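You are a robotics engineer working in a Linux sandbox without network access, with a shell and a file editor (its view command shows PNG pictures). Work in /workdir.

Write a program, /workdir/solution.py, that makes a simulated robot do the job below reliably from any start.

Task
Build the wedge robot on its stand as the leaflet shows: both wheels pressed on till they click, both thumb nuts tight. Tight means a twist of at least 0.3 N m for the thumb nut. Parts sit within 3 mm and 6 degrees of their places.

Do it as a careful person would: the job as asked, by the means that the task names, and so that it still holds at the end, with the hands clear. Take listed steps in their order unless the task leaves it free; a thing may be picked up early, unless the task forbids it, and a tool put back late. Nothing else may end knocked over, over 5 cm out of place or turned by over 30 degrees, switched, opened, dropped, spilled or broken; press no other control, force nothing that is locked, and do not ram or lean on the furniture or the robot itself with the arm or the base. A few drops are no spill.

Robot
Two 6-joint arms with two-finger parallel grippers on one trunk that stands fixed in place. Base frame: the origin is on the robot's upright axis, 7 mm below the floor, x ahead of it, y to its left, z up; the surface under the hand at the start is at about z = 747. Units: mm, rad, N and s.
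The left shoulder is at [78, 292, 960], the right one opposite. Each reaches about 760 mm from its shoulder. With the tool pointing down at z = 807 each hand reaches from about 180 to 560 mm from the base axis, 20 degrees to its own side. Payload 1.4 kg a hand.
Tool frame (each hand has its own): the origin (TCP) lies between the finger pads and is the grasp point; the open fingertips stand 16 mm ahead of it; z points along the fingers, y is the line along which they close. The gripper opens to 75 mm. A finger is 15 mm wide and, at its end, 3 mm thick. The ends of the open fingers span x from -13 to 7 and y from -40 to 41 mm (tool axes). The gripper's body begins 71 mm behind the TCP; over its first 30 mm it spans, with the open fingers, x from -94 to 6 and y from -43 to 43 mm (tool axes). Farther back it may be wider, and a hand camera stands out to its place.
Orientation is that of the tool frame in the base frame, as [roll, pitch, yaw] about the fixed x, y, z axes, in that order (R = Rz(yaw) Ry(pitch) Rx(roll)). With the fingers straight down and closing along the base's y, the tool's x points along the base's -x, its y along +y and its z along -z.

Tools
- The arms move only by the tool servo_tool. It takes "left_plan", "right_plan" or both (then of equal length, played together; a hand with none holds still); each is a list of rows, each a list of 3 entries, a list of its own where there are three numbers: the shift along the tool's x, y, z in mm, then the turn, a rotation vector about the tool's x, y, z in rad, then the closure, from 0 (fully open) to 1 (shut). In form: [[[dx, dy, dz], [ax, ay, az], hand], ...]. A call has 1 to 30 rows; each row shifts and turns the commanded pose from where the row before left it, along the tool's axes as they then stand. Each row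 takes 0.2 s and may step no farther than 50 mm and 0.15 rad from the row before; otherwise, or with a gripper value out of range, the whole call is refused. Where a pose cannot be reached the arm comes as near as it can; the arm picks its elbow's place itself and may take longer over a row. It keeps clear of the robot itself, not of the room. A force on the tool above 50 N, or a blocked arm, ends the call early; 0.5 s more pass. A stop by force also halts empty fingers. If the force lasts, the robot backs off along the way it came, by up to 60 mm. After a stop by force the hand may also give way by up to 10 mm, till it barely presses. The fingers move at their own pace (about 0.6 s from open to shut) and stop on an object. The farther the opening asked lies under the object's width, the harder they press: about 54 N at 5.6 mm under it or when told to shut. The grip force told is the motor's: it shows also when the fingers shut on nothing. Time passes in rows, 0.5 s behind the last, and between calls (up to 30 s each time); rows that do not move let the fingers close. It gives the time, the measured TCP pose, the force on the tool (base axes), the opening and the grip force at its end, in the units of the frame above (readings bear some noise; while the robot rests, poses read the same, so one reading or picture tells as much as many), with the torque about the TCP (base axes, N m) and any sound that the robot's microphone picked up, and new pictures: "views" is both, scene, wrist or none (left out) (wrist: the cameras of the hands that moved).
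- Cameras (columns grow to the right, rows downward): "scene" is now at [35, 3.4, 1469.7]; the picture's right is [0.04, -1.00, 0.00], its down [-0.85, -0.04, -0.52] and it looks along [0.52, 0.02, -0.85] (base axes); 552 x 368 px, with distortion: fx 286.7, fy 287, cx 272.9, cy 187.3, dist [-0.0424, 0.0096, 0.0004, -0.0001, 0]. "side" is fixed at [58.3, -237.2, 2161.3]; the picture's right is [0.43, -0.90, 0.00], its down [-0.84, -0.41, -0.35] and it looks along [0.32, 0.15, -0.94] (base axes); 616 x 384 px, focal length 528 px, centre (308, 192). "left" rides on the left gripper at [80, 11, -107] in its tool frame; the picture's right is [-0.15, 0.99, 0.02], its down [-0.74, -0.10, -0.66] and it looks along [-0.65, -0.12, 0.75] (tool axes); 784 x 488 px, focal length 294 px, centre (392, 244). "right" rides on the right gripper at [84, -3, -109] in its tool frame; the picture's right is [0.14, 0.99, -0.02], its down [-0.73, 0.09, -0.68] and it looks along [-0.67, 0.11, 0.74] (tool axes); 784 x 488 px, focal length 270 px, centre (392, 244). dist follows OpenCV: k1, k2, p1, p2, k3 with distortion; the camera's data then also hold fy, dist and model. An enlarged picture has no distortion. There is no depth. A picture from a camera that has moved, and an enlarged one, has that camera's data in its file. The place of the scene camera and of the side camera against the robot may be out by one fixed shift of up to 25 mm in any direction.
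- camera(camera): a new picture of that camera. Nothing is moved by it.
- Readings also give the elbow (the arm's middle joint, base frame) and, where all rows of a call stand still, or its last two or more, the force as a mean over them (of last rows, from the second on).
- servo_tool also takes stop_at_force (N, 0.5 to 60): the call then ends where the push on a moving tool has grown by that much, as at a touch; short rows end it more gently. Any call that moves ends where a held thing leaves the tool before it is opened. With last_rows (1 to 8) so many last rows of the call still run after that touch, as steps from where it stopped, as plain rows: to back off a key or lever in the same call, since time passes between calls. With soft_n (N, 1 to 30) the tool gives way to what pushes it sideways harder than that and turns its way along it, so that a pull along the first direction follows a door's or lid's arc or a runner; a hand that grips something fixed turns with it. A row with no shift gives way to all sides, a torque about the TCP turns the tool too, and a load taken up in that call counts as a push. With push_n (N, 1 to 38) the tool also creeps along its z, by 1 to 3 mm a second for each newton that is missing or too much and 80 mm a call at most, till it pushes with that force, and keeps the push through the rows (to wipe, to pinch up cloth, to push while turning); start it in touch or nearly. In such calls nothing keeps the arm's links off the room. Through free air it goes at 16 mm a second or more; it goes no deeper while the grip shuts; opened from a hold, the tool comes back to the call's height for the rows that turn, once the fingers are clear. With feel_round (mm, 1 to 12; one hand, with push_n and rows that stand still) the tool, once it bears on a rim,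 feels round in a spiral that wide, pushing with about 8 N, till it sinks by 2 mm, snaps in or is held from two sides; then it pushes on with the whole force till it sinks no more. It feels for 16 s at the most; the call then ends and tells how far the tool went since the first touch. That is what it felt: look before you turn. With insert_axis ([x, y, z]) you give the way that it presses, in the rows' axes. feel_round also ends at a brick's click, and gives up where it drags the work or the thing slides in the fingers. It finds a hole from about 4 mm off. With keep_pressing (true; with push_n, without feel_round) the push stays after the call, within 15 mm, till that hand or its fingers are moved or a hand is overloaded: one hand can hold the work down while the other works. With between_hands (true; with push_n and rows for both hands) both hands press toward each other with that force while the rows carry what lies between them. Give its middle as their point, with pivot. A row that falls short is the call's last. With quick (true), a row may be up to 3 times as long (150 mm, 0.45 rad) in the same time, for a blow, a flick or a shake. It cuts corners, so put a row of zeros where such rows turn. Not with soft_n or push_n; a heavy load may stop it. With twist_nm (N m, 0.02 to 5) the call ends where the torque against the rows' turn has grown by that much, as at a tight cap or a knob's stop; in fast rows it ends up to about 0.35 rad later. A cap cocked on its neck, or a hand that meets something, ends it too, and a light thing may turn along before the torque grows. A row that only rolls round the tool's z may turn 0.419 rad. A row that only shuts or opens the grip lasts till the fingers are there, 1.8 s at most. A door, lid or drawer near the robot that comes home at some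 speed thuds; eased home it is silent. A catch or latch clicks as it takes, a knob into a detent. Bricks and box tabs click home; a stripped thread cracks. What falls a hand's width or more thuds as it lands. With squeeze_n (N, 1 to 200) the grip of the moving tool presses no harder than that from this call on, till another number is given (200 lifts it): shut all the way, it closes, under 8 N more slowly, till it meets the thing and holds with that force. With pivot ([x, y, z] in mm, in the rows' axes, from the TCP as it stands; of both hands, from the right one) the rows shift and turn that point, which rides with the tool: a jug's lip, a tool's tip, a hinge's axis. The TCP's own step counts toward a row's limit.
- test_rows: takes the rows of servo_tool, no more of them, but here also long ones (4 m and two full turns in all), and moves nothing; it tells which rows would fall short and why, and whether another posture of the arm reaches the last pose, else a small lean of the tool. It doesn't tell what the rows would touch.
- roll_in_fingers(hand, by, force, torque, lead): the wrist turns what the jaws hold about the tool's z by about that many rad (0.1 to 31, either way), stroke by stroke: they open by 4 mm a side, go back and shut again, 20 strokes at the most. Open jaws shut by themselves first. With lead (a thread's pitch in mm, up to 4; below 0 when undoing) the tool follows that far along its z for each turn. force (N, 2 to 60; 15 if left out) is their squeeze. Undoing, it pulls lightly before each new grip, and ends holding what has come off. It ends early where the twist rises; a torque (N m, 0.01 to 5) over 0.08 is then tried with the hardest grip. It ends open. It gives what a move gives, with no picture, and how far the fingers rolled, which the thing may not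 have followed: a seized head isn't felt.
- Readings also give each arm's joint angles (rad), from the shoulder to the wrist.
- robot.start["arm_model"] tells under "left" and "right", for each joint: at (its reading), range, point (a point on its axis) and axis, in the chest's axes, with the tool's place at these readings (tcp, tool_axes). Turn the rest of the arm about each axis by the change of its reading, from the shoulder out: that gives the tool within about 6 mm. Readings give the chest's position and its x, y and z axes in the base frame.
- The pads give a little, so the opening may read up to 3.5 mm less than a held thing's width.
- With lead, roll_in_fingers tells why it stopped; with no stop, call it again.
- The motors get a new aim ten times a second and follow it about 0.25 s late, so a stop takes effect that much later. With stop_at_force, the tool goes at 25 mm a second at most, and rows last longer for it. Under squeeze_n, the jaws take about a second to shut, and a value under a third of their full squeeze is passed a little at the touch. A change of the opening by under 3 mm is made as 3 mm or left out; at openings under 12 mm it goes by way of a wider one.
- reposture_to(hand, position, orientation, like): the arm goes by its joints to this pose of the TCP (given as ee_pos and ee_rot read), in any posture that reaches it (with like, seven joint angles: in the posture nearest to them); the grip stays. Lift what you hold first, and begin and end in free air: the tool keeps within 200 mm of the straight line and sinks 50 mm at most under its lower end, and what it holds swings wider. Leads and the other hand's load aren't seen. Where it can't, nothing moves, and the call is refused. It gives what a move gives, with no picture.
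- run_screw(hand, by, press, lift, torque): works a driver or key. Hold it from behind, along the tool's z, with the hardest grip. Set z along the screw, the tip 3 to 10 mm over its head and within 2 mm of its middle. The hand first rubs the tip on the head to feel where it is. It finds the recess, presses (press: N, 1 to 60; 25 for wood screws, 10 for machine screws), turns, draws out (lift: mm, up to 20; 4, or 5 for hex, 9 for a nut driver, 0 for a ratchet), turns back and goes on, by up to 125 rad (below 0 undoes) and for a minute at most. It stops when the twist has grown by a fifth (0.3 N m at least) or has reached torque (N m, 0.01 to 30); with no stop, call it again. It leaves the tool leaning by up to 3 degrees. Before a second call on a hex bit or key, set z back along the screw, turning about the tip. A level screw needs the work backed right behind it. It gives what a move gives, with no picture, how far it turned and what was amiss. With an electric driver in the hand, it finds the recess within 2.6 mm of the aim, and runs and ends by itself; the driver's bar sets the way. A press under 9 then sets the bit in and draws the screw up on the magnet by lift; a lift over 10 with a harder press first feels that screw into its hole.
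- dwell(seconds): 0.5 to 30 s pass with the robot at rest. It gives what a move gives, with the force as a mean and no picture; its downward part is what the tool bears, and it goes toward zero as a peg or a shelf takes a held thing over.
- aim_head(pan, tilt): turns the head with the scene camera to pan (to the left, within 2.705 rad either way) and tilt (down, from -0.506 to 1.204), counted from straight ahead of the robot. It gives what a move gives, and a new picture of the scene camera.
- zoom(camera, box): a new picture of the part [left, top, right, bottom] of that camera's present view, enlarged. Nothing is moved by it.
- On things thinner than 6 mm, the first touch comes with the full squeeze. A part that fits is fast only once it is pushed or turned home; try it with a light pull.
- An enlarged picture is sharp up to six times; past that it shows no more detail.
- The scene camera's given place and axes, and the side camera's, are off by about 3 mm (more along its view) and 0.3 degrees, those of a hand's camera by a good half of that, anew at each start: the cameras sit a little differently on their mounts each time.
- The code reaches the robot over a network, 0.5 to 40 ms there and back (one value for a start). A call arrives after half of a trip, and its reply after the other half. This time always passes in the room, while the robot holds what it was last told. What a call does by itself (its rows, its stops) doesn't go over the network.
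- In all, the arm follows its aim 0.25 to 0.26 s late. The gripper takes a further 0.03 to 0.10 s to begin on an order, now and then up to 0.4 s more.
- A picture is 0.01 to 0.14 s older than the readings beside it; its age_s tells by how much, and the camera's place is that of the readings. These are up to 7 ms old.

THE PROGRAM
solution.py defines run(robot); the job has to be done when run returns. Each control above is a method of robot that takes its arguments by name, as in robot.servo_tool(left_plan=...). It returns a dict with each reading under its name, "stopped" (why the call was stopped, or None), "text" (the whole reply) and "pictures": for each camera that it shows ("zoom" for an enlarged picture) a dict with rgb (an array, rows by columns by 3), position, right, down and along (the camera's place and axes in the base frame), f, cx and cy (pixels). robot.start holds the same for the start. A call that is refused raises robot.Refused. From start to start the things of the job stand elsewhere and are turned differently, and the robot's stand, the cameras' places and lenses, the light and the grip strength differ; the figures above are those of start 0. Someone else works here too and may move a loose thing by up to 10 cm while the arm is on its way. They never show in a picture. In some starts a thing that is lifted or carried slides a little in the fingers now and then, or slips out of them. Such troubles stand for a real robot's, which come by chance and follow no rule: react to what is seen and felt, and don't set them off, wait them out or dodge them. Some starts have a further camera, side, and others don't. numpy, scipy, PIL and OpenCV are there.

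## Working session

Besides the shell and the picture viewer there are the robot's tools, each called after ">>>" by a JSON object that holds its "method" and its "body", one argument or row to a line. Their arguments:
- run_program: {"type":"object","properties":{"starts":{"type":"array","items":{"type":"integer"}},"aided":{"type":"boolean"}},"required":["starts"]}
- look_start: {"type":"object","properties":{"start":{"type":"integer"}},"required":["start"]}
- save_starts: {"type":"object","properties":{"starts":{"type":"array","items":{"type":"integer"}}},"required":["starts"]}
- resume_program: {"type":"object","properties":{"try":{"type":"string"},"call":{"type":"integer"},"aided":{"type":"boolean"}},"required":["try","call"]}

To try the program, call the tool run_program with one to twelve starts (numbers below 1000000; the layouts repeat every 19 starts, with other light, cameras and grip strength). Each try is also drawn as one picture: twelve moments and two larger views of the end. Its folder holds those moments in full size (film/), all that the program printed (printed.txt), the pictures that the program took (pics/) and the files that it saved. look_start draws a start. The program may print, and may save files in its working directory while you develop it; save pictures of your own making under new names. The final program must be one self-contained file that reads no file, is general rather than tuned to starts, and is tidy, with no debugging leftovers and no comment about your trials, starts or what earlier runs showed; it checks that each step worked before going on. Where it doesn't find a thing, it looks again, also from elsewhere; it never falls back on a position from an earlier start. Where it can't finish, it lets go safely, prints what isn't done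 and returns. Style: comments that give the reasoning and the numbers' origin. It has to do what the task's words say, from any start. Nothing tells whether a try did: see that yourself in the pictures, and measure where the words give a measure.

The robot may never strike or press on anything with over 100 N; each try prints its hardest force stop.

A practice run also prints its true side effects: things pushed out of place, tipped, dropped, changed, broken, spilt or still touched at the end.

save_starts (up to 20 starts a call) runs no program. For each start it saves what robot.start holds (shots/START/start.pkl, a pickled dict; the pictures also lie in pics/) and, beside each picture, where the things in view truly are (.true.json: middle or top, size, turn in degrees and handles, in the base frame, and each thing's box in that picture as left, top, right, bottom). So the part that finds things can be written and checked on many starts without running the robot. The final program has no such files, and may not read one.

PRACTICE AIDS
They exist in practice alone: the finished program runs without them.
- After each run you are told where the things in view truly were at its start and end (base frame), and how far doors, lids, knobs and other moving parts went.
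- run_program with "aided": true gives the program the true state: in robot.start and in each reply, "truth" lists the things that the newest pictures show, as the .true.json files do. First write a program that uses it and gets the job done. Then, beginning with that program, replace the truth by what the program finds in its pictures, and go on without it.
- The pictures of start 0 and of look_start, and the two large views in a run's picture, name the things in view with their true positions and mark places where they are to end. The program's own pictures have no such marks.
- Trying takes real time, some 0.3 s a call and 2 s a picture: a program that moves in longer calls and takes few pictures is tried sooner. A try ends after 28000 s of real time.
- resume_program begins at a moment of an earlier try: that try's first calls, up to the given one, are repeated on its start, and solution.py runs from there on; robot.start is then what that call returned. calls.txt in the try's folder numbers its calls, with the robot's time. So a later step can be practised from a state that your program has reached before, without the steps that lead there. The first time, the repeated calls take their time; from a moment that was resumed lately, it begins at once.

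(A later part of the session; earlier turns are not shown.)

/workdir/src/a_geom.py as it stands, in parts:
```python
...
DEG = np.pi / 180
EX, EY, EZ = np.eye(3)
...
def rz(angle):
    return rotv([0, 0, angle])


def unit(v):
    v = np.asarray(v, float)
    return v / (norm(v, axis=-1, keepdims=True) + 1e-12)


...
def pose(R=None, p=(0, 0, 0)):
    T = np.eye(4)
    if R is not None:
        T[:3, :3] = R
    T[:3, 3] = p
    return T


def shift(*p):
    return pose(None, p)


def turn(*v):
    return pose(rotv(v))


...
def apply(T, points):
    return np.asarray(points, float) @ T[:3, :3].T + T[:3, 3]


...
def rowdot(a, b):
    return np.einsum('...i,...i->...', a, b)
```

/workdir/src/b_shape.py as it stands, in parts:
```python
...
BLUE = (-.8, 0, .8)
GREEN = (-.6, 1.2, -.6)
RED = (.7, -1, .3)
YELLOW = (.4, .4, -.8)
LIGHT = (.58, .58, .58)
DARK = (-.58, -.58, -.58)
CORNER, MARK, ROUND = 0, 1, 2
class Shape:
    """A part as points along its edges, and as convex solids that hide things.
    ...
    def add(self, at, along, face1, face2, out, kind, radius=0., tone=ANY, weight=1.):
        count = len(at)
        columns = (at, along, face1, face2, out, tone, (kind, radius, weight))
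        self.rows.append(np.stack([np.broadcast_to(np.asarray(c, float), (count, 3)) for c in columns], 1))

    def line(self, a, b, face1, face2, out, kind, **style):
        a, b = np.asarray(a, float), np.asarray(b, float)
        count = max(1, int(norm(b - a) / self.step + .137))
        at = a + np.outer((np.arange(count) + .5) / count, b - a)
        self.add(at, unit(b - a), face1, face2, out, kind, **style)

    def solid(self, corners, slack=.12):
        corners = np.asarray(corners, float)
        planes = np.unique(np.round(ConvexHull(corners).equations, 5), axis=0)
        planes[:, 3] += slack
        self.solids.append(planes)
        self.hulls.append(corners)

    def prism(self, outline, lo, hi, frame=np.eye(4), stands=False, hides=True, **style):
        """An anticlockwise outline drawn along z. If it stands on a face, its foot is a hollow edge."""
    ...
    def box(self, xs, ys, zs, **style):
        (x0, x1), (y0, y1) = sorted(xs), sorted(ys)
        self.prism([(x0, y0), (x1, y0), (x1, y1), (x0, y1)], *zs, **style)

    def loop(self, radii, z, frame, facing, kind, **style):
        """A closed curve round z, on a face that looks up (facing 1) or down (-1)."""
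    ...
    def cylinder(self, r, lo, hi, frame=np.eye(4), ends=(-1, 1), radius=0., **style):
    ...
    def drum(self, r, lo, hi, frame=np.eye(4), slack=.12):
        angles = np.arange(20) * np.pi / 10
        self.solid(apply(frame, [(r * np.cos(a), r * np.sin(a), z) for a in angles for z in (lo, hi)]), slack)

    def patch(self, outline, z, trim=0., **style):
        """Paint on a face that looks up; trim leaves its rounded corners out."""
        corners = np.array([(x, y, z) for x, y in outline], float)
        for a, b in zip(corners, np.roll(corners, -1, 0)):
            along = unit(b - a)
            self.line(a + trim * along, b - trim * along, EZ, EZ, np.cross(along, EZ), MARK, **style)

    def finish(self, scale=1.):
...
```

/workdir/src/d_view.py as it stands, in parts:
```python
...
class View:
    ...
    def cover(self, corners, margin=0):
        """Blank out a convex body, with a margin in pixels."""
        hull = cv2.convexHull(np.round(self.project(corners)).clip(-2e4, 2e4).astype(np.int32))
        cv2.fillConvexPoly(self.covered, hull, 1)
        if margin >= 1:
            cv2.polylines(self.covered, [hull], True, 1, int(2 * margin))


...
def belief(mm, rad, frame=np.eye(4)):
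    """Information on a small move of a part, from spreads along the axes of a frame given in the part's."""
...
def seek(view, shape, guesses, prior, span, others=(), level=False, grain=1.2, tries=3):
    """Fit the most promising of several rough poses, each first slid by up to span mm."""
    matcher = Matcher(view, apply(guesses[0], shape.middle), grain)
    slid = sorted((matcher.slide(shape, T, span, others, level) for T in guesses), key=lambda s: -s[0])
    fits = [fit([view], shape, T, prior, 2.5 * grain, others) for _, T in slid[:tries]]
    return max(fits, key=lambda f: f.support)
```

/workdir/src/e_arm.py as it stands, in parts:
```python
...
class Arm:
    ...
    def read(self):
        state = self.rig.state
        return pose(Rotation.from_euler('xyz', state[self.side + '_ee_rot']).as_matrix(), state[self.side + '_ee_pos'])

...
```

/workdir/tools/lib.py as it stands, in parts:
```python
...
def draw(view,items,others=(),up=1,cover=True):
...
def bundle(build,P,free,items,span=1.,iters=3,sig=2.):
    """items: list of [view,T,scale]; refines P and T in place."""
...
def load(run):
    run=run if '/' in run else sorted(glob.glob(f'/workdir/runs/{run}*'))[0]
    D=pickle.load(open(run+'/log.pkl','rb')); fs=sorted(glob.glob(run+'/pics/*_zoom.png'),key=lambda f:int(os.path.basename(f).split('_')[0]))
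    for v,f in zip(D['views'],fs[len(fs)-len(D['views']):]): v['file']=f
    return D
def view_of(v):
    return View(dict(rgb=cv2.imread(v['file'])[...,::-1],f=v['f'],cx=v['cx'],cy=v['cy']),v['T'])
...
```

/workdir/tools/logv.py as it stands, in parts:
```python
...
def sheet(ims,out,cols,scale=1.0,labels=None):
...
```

View /workdir/tmp/a.png

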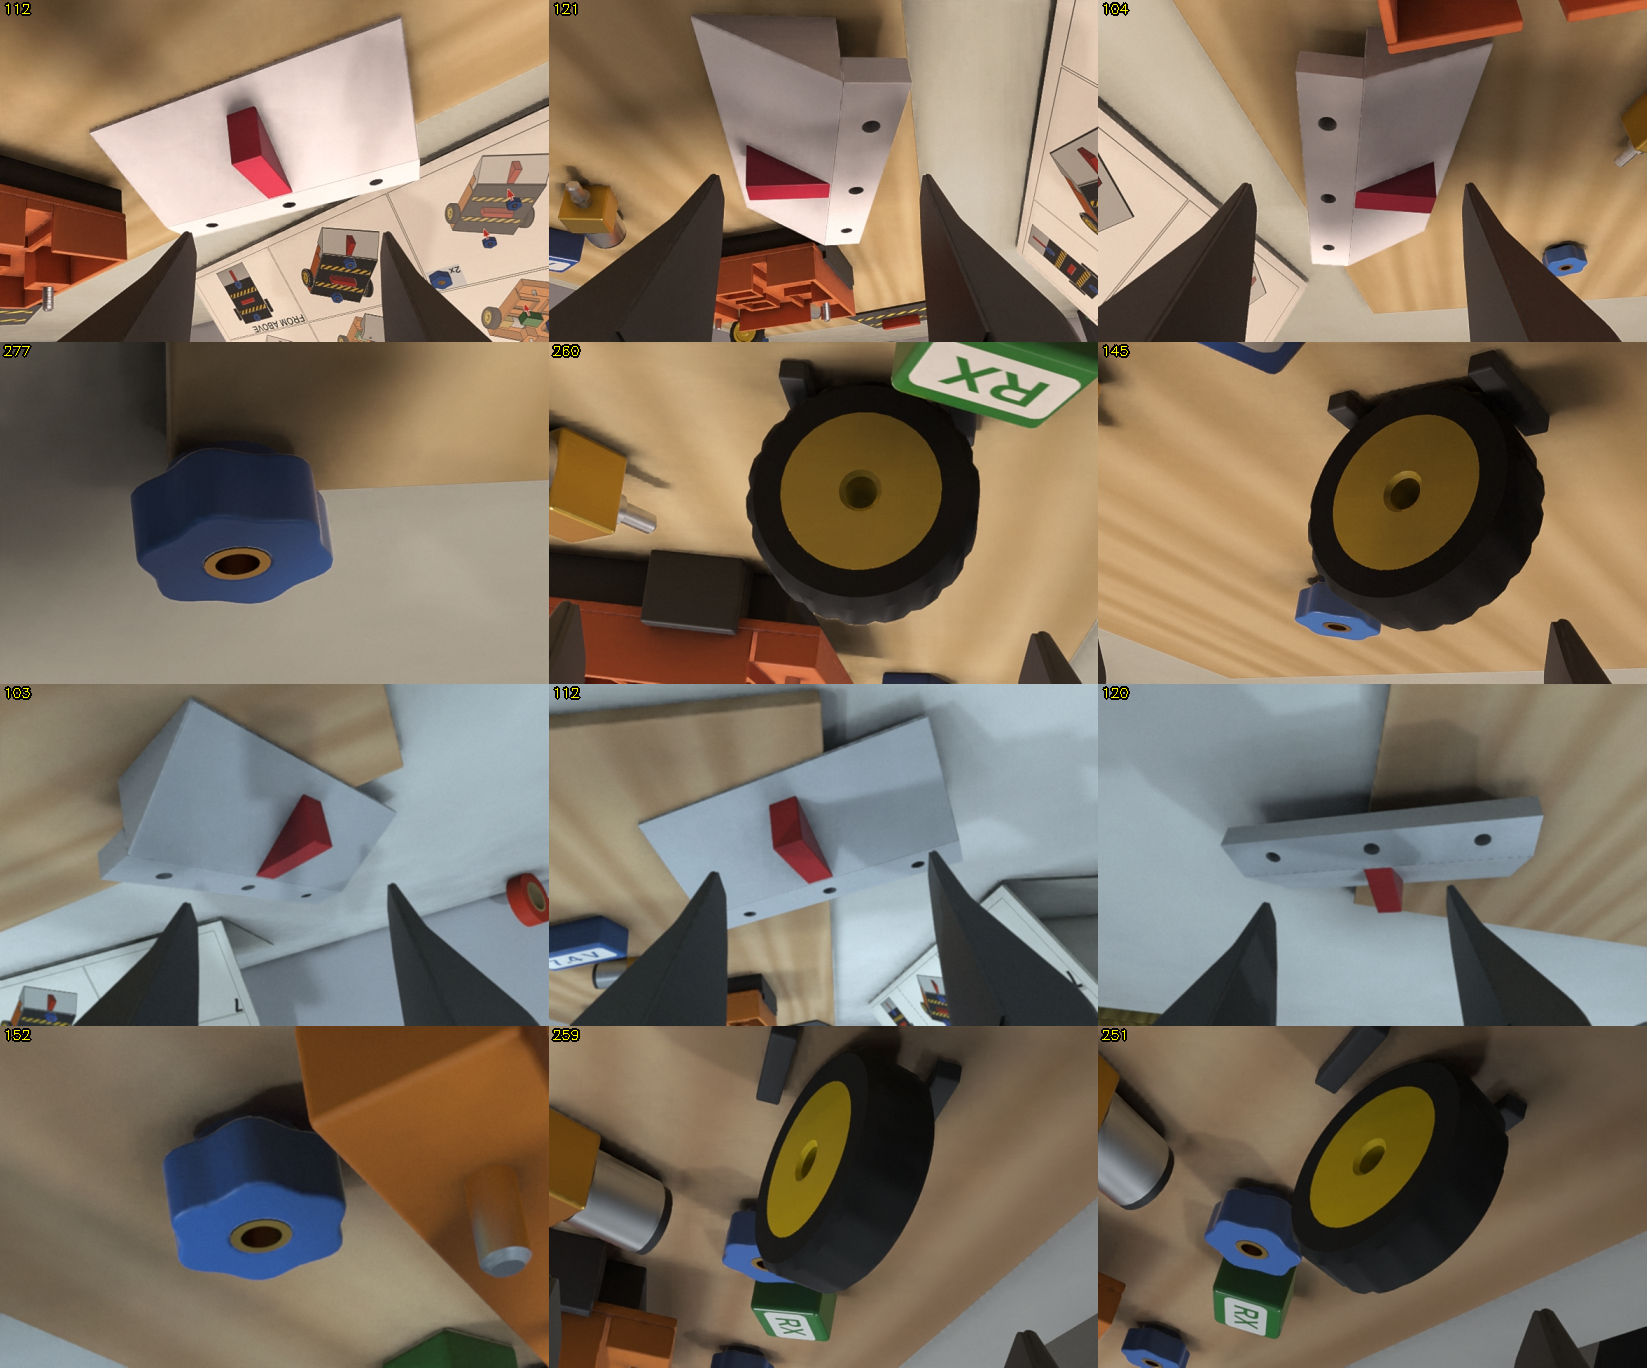

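```bash
cd /workdir && cat >> dev/models.py <<'EOF'
AX=pose(np.c_[EY,EZ,EX])   # local z -> x ; local (x,y) -> (y,z)
MO=dict(g=11,gl=18,gr=1.,cr=10.5,cl=42,el=46,er=10.5,kr=4,kl=6,sr=2.5,sl=18)
def motor(p=MO,scale=1.):
    globals().update(p); s=Shape(1.5)
    s.box((-gl,0),(-g,g),(-g,g),radius=gr)
    s.cylinder(cr,-cl,-gl,AX,ends=())
    s.cylinder(er,-el,-cl,AX,ends=(-1,),radius=.6,tone=DARK)
    for r,x,t in((cr,-cl,DARK),(cr,-gl,BLUE)):
        a=np.arange(40)*np.pi/20; rad_=np.c_[0*a,np.cos(a),np.sin(a)]
        s.add(rad_*r+x*EX,np.cross(EX,rad_),rad_,rad_,EX,MARK,tone=t,weight=.7)
    s.cylinder(kr,0,kl,AX,ends=(1,),weight=.6); s.cylinder(sr,kl,sl,AX,ends=(1,),radius=.6)
    return s.finish(scale)
WH=dict(R=23.8,w=8,tr=2.,hi=16,ho=16,xo=8,br=3.9,dr=13)
def wheel(p=WH,scale=1.):
    globals().update(p); s=Shape(1.5)
    s.cylinder(R,-w,w,AX,radius=tr,tone=DARK,weight=.5)
    s.loop(hi,-w,AX,-1,MARK,tone=YELLOW,weight=2); s.loop(ho,xo,AX,1,MARK,tone=YELLOW,weight=2)
    s.loop(br,-w,AX,-1,MARK,weight=.5); s.loop(dr,xo,AX,1,MARK,weight=.1)
    return s.finish(scale)
NU=dict(r0=13.7,r6=1.3,r12=0,h=15,lo=4,rr=.8,io=4.7,ii=3.2,ih=15,cr=9)
def nut(p=NU,scale=1.):
    globals().update(p); s=Shape(1.25); a=np.arange(72)*np.pi/36; r=r0+r6*np.cos(6*a)+r12*np.cos(12*a); I=np.eye(4)
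    s.loop(r,h,I,1,CORNER,radius=rr,tone=BLUE); s.loop(r,lo,I,-1,CORNER,radius=rr,tone=BLUE)
    s.loop(io,ih,I,1,MARK,tone=YELLOW,weight=2); s.loop(ii,ih,I,1,MARK,tone=DARK)
    s.drum(12.3,lo,h,I,.4); s.drum(cr,0,lo)
    for k in range(3):
        s.solid(apply(turn(0,0,k*np.pi/3),[(d*x,e*y,z) for d in(1,-1) for e in(1,-1) for x,y in((14.8,1.2),(13.3,3.5),(11,5.8)) for z in(lo,h)]),.4)
    return s.finish(scale)
BA=dict(l=28,w=15,h=21,r=1.5,ll=23.5,lw=10.5,lz=21)
RX=dict(l=14,w=12,h=19,r=1.5,ll=12,lw=8,lz=19)
def brick(tone):
    def f(p,scale=1.):
        globals().update(p); s=Shape(1.5)
        s.box((-l,l),(-w,w),(0,h),radius=r,tone=tone); s.patch([(-ll,-lw),(ll,-lw),(ll,lw),(-ll,lw)],lz,3.,tone=LIGHT)
        return s.finish(scale)
    return f
battery=brick(BLUE); receiver=brick(GREEN)
PL=dict(X=70,Y=75,t=3,hl=31,hw=6,hh=21,hr=1.,hy=63,ho=3.6,b0=25,b1=39,per=18.57,x0=-55.3,sw=9.2,sl=14)
def plate(p=PL,scale=1.):
    globals().update(p); s=Shape(2.)
    s.box((-X,X),(-Y,Y),(0,t),tone=DARK,weight=.5); s.box((-hl,hl),(-hw,hw),(t,hh),stands=True,radius=hr,tone=RED)
    for d in(1,-1):
        s.loop(ho,t,shift(0,d*hy,0),1,MARK,weight=.5)
        for k in range(6):
            x=x0+k*per; s.patch(d*np.array([(x,b0),(x+sw,b0),(x+sw+sl,b1),(x+sl,b1)]),t,.7,tone=YELLOW)
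    return s.finish(scale)
RA=dict(X=70,yb=10.5,yk=-12.5,yt=-62,zt=1.,h=30,zb=18,yu=-12.5,hx=48,hr=3.6,fw=6.5,fy0=-13,fy1=-50,fh=32)
def ramp(p=RA,scale=1.):
    globals().update(p); s=Shape(2.)
    s.prism([(yt,0),(yu,0),(yk,h),(yt,zt)],-X,X,AX); s.prism([(yk,zb),(yb,zb),(yb,h),(yk,h)],-X,X,AX)
    on=lambda y:zt+(h-zt)*(y-yt)/(yk-yt)+.05
    s.prism([(fy1,on(fy1)),(fy0,on(fy0)),(fy0,fh),(fy1,fh)],-fw,fw,AX,tone=RED,weight=1.5)
    for x in(-hx,0,hx): s.loop(hr,h,shift(x,0,0),1,MARK,tone=DARK,weight=2.5)
    return s.finish(scale)
FI=dict(xf=6,zt=13,xb=-5.,t0=3,z1=-15,t1=7.5,t2=27,xb2=-45,yi=0,yi1=.2,yi2=.8,rr=.7)
def fingers(p=FI,width=75.):
    globals().update(p); s=Shape(1.5)
    for d in(1,-1):
        Q=lambda x,y,z:np.array([x,d*(width/2+y),z]); xb1=xb+(xb2-xb)*(zt-z1)/44
        k=dict(radius=rr,tone=DARK); back=unit([-44,0,xb-xb2]); inner=-d*EY
        o0=unit([0,d*(zt-z1),t1-t0]);o1=unit([0,d*(z1+60),t2-t1])
        s.line(Q(xf,t0,zt-1),Q(xf,t1,z1),EX,o0,o0,CORNER,**k); s.line(Q(xf,t1,z1),Q(xf,(t1+t2)/2,(z1-60)/2),EX,o1,o1,CORNER,**k)
        s.line(Q(xb,yi,zt),Q(xb1,yi1,z1),back,inner,back,CORNER,**k); s.line(Q(xb1,yi1,z1),Q(xb2,yi2,zt-44),back,inner,back,CORNER,**k)
        s.line(Q(xb+.5,yi,zt),Q(xf-1,yi,zt),EZ,inner,EZ,CORNER,weight=2,**k)
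        s.line(Q(xf,yi+.9,zt),Q(xf,t0-.9,zt),EZ,EX,EZ,CORNER,weight=3,**k)
        s.solid([Q(x,y,z) for z,b,t in((zt,xb,t0),(z1,xb1,t1)) for x in(b,xf) for y in(yi+.3,t)],.5)
    return s.finish()
EOF
cat > tmp/t6.py <<'EOF'
exec(open('tools/lib.py').read()); M={}; M.update(globals()); exec(open('dev/models.py').read(),M)
Ds=[load(r) for r in ('008_start4','008_start18')]
ims=[]
for name,fn,P,fix,yaws in (('motor','motor','MO',['el'],(0,180)),('wheel','wheel','WH',['R'],(0,180)),('nut','nut','NU',['h','cr'],(0,)),('pack','battery','BA',['l'],(0,)),('receiver','receiver','RX',['l'],(0,)),('plate','plate','PL',['X'],(0,)),('ramp','ramp','RA',['X'],(0,180))):
    if len(sys.argv)>1 and name not in sys.argv: continue
    build=M[fn];P=dict(M[P]); items=[]
    for D in Ds:
        m=build(P,D['scale'])
        for v in D['views']:
            t=v['tag']
            if type(t)!=dict or name not in t['name'] or v['camera']=='scene': continue
            V=view_of(v)
            for d in(1,-1):
                for secs in (((15,-7,4),(-15,-33,9)),((-15,-33,9),(-40,-55,20),(-70,-60,33))):
                    V.cover(apply(v['tool'][v['camera']],[(x,d*(37.5+y),z) for z,b,t_ in secs for x in(b,8) for y in(-2,t_)]),3)
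            G=[pose(rz((t['yaw']+y)*DEG),t['centre'])@shift(*-m.middle) for y in yaws]
            F=seek(V,m,G,belief(3,.02),8,grain=.7); items.append([V,F.T,D['scale'],(),t,F.support])
    print(name,np.array([i[5] for i in items]))
    free=[k for k in P if k not in fix]
    for sp in (2.5,1.2): sup=bundle(build,P,free,items,sp,3) if sp<2 else [bundle.__globals__.__setitem__('print',lambda *a:0),bundle(build,P,free,items,sp,3),bundle.__globals__.pop('print')]
    good=[i for i,s in zip(items,sup) if s>.75*np.median(sup)]
    bundle(build,P,free,good,.4,5)
    err=np.array([apply(i[1],build(P,i[2]).middle)-i[4]['centre'] for i in good]); ray=np.array([unit(i[1][:3,3]-i[0].T[:3,3]) for i in good])
    print('  err',err.mean(0),err.std(0),'along ray',np.median(rowdot(err,ray)).round(2))
    ims+=[draw(i[0],[(build(P,i[2]),i[1])]) for i in (good[0],good[-1])]
sheet(ims,'tmp/a.png',4,.6)
EOF
time python3 tmp/t6.py
```

```text
motor [0.37 0.26 0.39 0.63 0.37 0.56 0.67 0.52 0.49 0.56 0.45 0.46 0.56 0.49 0.62 0.67 0.64 0.65 0.53 0.53 0.5  0.52 0.68 0.64]
span 1.2 support [0.33 0.75 0.81 0.91] g=10.84 gl=19.50 gr=0.20 cr=11.17 cl=42.71 er=10.77 kr=4.57 kl=6.62 sr=3.04 sl=18.60
span 0.4 support [0.72 0.8  0.86 0.91] g=10.93 gl=19.65 gr=0.39(±0.10) cr=11.20 cl=42.75 er=10.84 kr=4.59 kl=6.51 sr=3.06 sl=18.58
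  err [-3.45  1.33 -6.45] [3.43 1.83 2.91] along ray 5.71
wheel [0.04 0.09 0.05 0.1  0.07 0.14 0.05 0.16 0.13 0.08 0.05 0.11 0.15 0.11 0.1  0.13 0.04 0.13 0.05 0.12 0.06 0.14 0.08 0.11]
span 1.2 support [0.08 0.11 0.15 0.21] w=7.61 tr=-0.22(±0.19) hi=16.72 ho=16.60(±0.36) xo=6.62(±1.00) br=3.72(±0.13) dr=13.32(±0.60)
span 0.4 support [0.11 0.14 0.16 0.23] w=7.75(±0.12) tr=0.17(±0.35) hi=16.83(±0.13) ho=16.60(±2.00) xo=6.62(±2.00) br=3.68(±0.28) dr=13.32(±2.00)
  err [  0.51   3.83 -12.68] [ 4.88 10.61 11.46] along ray 10.68
nut [0.07 0.85 0.75 0.92 0.1  0.86 0.75 0.94 0.72 0.9  0.79 0.87 0.69 0.8  0.76 0.81 0.72 0.8  0.78 0.81 0.77 0.82 0.75 0.77]
span 1.2 support [0.21 0.94 0.98 1.  ] r0=13.63(±0.31) r6=0.97 r12=0.01 lo=4.90(±0.24) rr=0.04(±0.09) io=4.84(±0.11) ii=3.24 ih=15.32
span 0.4 support [0.85 0.94 0.98 1.  ] r0=13.61(±0.32) r6=0.97 r12=0.01 lo=4.97(±0.24) rr=-0.03(±0.10) io=4.83(±0.11) ii=3.24 ih=15.37
  err [-5.89  0.85 -0.04] [4.11 2.59 1.08] along ray -1.28
pack [0.5  0.46 0.59 0.7  0.39 0.37 0.54 0.74 0.56 0.73 0.54 0.75]
span 1.2 support [0.56 0.94 0.96 0.98] w=15.07 h=21.01(±0.09) r=2.39(±0.15) ll=24.90 lw=9.20 lz=20.97
span 0.4 support [0.76 0.96 0.97 0.99] w=15.04 h=21.02(±0.10) r=2.34(±0.16) ll=24.89 lw=9.19 lz=20.97
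  err [-7.02  3.43 -3.19] [2.86 0.7  1.2 ] along ray 1.78
receiver [0.71 0.87 0.68 0.77 0.53 0.91 0.66 0.84 0.71 0.79 0.45 0.6 ]
span 1.2 support [0.78 0.9  0.94 0.98] w=11.97 h=18.99(±0.08) r=1.91(±0.15) ll=12.57 lw=7.34 lz=18.95
span 0.4 support [0.77 0.9  0.94 0.98] w=11.96 h=18.95(±0.09) r=1.78(±0.16) ll=12.57 lw=7.34 lz=18.94
  err [-5.08  1.25 -3.04] [2.81 1.16 0.71] along ray 2.72
plate [0.85 0.8  0.78 0.57 0.83 0.7  0.86 0.81 0.87 0.89 0.89 0.79]
span 1.2 support [0.6  0.91 0.94 0.98] Y=75.25 t=4.24 hl=31.69 hw=6.64 hh=20.58 hr=-0.21(±0.11) hy=63.25 ho=3.75 b0=24.99 b1=39.39 per=18.69 x0=-56.20 sw=9.37 sl=14.51
span 0.4 support [0.83 0.92 0.94 0.98] Y=75.24 t=4.46 hl=31.76 hw=6.65 hh=20.81 hr=-0.18(±0.13) hy=63.23 ho=3.73 b0=25.01 b1=39.41 per=18.70 x0=-56.21 sw=9.36 sl=14.50
  err [-3.82 -1.76 -5.73] [4.18 2.71 1.04] along ray 6.19
ramp [0.72 0.7  0.73 0.36 0.66 0.76 0.67 0.29 0.72 0.35 0.66 0.74]
span 1.2 support [0.41 0.81 0.91 0.95] yb=10.50 yk=-12.06 yt=-61.83 zt=0.13 h=30.82 zb=18.97 yu=-12.26(±0.09) hx=48.05 hr=3.42 fw=6.74 fy0=-13.05 fy1=-51.63 fh=29.95
span 0.4 support [0.71 0.83 0.91 0.95] yb=10.48 yk=-12.01 yt=-62.07 zt=0.01 h=30.26(±0.08) zb=18.45(±0.09) yu=-12.43(±0.12) hx=48.05 hr=3.41 fw=6.74 fy0=-13.04 fy1=-51.72 fh=29.67
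  err [-6.83  5.9  -2.21] [1.6  1.18 1.7 ] along ray -1.2
real	0m26.156s
user	0m25.367s
sys	0m0.499s
```

View /workdir/tmp/a.png

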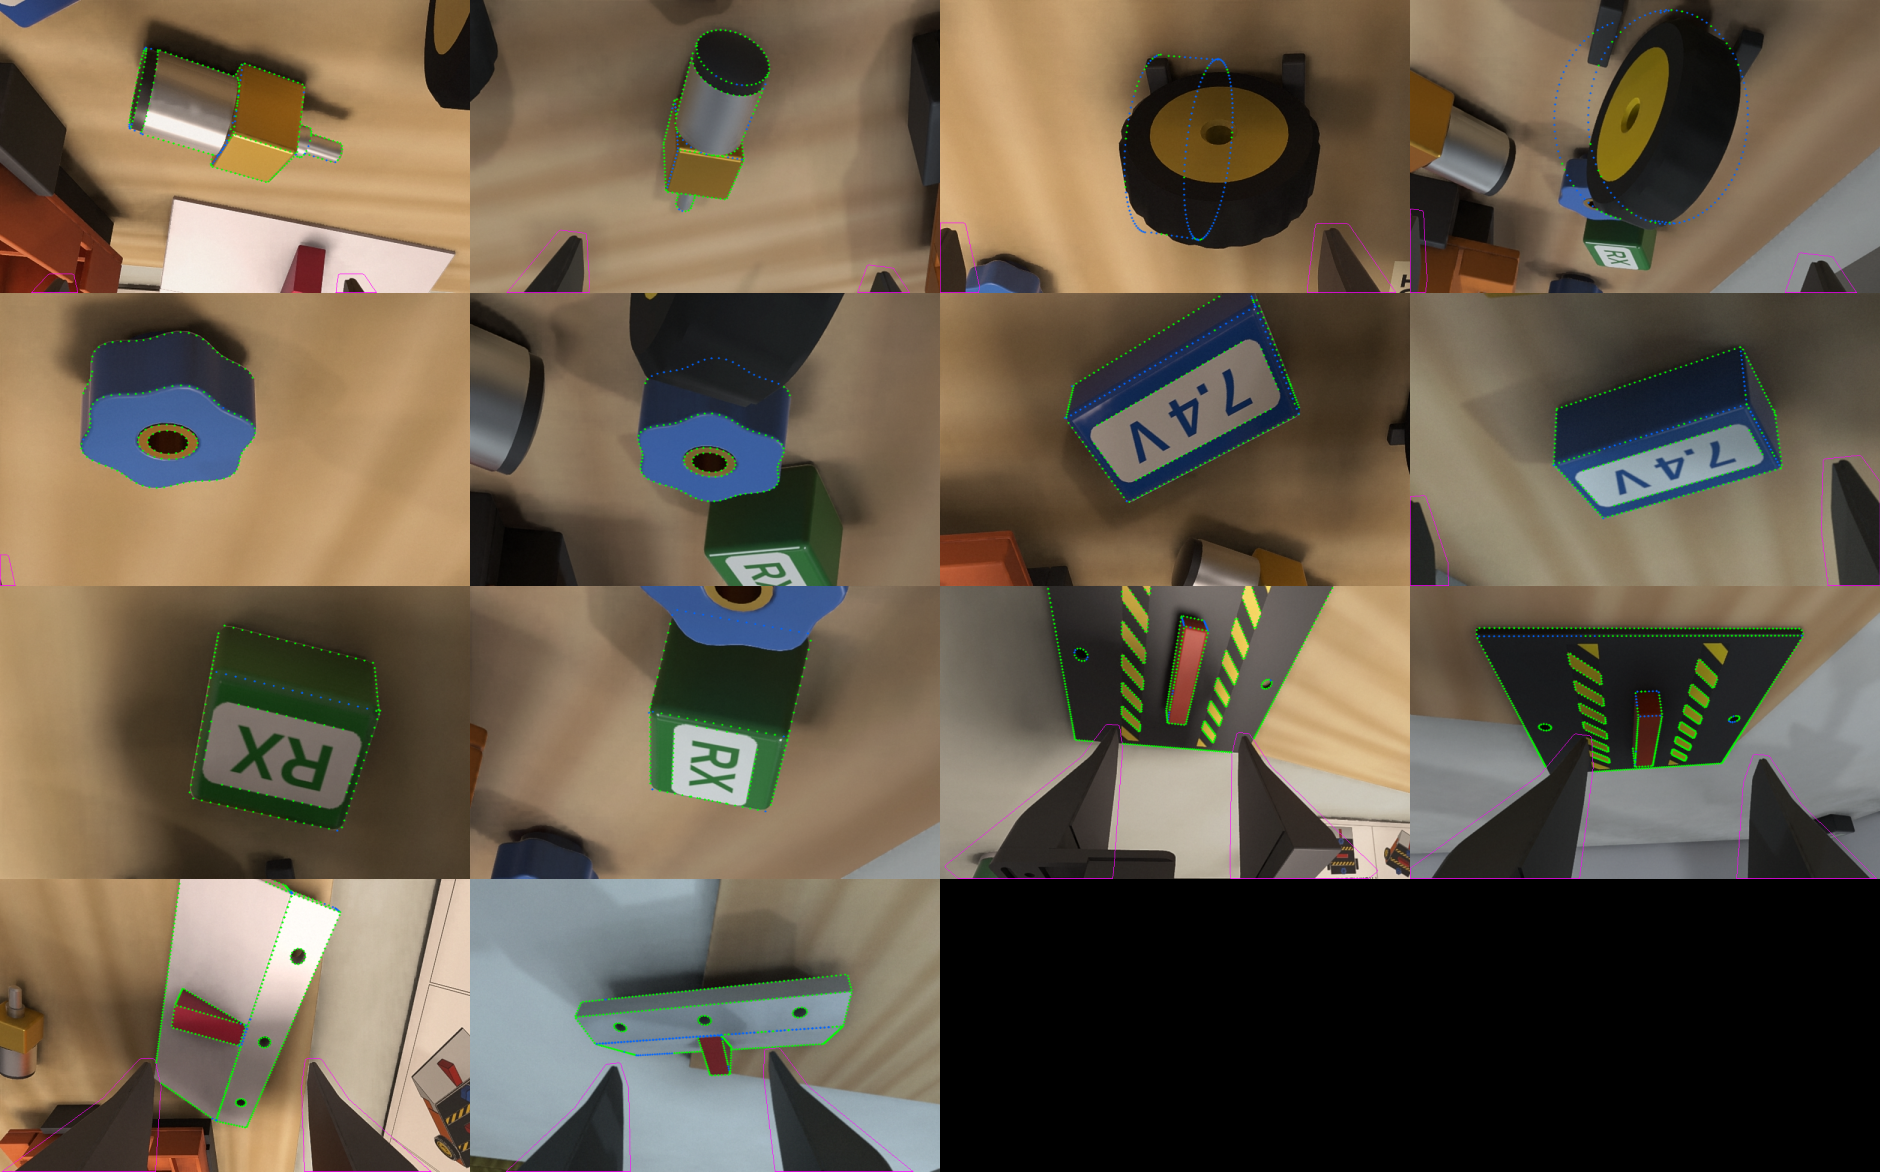

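```bash
cd /workdir && ls -la . src dev tools tmp runs | head -120 && wc -l src/* dev/* tools/*
```

```text
.:
total 84
drwxr-xr-x 11 agent agent  4096 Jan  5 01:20 .
drwxr-xr-x 22 root  root   4096 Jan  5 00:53 ..
drwxr-xr-x  2 agent agent  4096 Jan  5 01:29 __pycache__
drwxr-xr-x  2 agent agent  4096 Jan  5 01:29 dev
drwxr-xr-x  2 agent agent  4096 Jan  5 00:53 pics
drwxr-xr-x 12 agent agent  4096 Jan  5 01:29 runs
drwxr-xr-x 22 agent agent  4096 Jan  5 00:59 shots
-rw-r--r--  1 agent agent 40923 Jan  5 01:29 solution.py
drwxr-xr-x  2 agent agent  4096 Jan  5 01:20 src
drwxr-xr-x  3 agent agent  4096 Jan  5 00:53 start0
drwxr-xr-x  2 agent agent  4096 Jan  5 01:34 tmp
drwxr-xr-x  2 agent agent  4096 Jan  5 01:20 tools

dev:
total 32
drwxr-xr-x  2 agent agent 4096 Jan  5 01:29 .
drwxr-xr-x 11 agent agent 4096 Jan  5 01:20 ..
-rw-r--r--  1 agent agent 3985 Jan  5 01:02 base0.py
-rw-r--r--  1 agent agent 1812 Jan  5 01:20 harness.py
-rw-r--r--  1 agent agent 5639 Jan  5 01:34 models.py
-rw-r--r--  1 agent agent 1748 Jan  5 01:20 x1.py
-rw-r--r--  1 agent agent 1530 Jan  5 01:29 x2.py

runs:
total 48
drwxr-xr-x 12 agent agent 4096 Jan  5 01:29 .
drwxr-xr-x 11 agent agent 4096 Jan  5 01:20 ..
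drwxr-xr-x  4 agent agent 4096 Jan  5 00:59 002_start0
drwxr-xr-x  4 agent agent 4096 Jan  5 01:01 003_start0
drwxr-xr-x  4 agent agent 4096 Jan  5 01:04 004_start0
drwxr-xr-x  4 agent agent 4096 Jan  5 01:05 005_start15
drwxr-xr-x  4 agent agent 4096 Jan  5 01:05 005_start2
drwxr-xr-x  4 agent agent 4096 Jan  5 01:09 006_start15
drwxr-xr-x  4 agent agent 4096 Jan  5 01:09 006_start2
drwxr-xr-x  4 agent agent 4096 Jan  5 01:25 007_start2
drwxr-xr-x  4 agent agent 4096 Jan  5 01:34 008_start18
drwxr-xr-x  4 agent agent 4096 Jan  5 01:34 008_start4

src:
total 56
drwxr-xr-x  2 agent agent  4096 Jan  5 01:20 .
drwxr-xr-x 11 agent agent  4096 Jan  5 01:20 ..
-rw-r--r--  1 agent agent  1565 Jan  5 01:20 a_geom.py
-rw-r--r--  1 agent agent  7527 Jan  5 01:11 b_shape.py
-rw-r--r--  1 agent agent  1245 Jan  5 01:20 c_parts.py
-rw-r--r--  1 agent agent 12305 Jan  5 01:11 d_view.py
-rw-r--r--  1 agent agent  8152 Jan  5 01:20 e_arm.py
-rw-r--r--  1 agent agent  6787 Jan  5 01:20 f_cal.py

tmp:
total 2540
drwxr-xr-x  2 agent agent    4096 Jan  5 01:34 .
drwxr-xr-x 11 agent agent    4096 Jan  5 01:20 ..
-rw-r--r--  1 agent agent 2221279 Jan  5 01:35 a.png
-rw-r--r--  1 agent agent  297689 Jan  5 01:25 b.png
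-rw-r--r--  1 agent agent   17167 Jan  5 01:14 ch.pkl
-rw-r--r--  1 agent agent   17243 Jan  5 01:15 ch2.pkl
-rw-r--r--  1 agent agent     902 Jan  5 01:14 chdata.py
-rw-r--r--  1 agent agent    1445 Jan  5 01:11 t1.py
-rw-r--r--  1 agent agent     569 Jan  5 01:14 t2.py
-rw-r--r--  1 agent agent    2465 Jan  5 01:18 t3.py
-rw-r--r--  1 agent agent     448 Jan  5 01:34 t4.py
-rw-r--r--  1 agent agent    1524 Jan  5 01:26 t5.py
-rw-r--r--  1 agent agent    1900 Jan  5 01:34 t6.py

tools:
total 32
drwxr-xr-x  2 agent agent 4096 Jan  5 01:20 .
drwxr-xr-x 11 agent agent 4096 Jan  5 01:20 ..
-rwxr-xr-x  1 agent agent  184 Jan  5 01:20 build.sh
-rw-r--r--  1 agent agent 4302 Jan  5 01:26 lib.py
-rw-r--r--  1 agent agent 1580 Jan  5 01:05 logv.py
-rw-r--r--  1 agent agent  787 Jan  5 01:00 lst.py
-rw-r--r--  1 agent agent  812 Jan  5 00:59 mont.py
   84 src/a_geom.py
  149 src/b_shape.py
   24 src/c_parts.py
  240 src/d_view.py
  187 src/e_arm.py
  140 src/f_cal.py
   74 dev/base0.py
   33 dev/harness.py
   91 dev/models.py
   31 dev/x1.py
   23 dev/x2.py
    5 tools/build.sh
   72 tools/lib.py
   26 tools/logv.py
   10 tools/lst.py
   17 tools/mont.py
 1206 total
```

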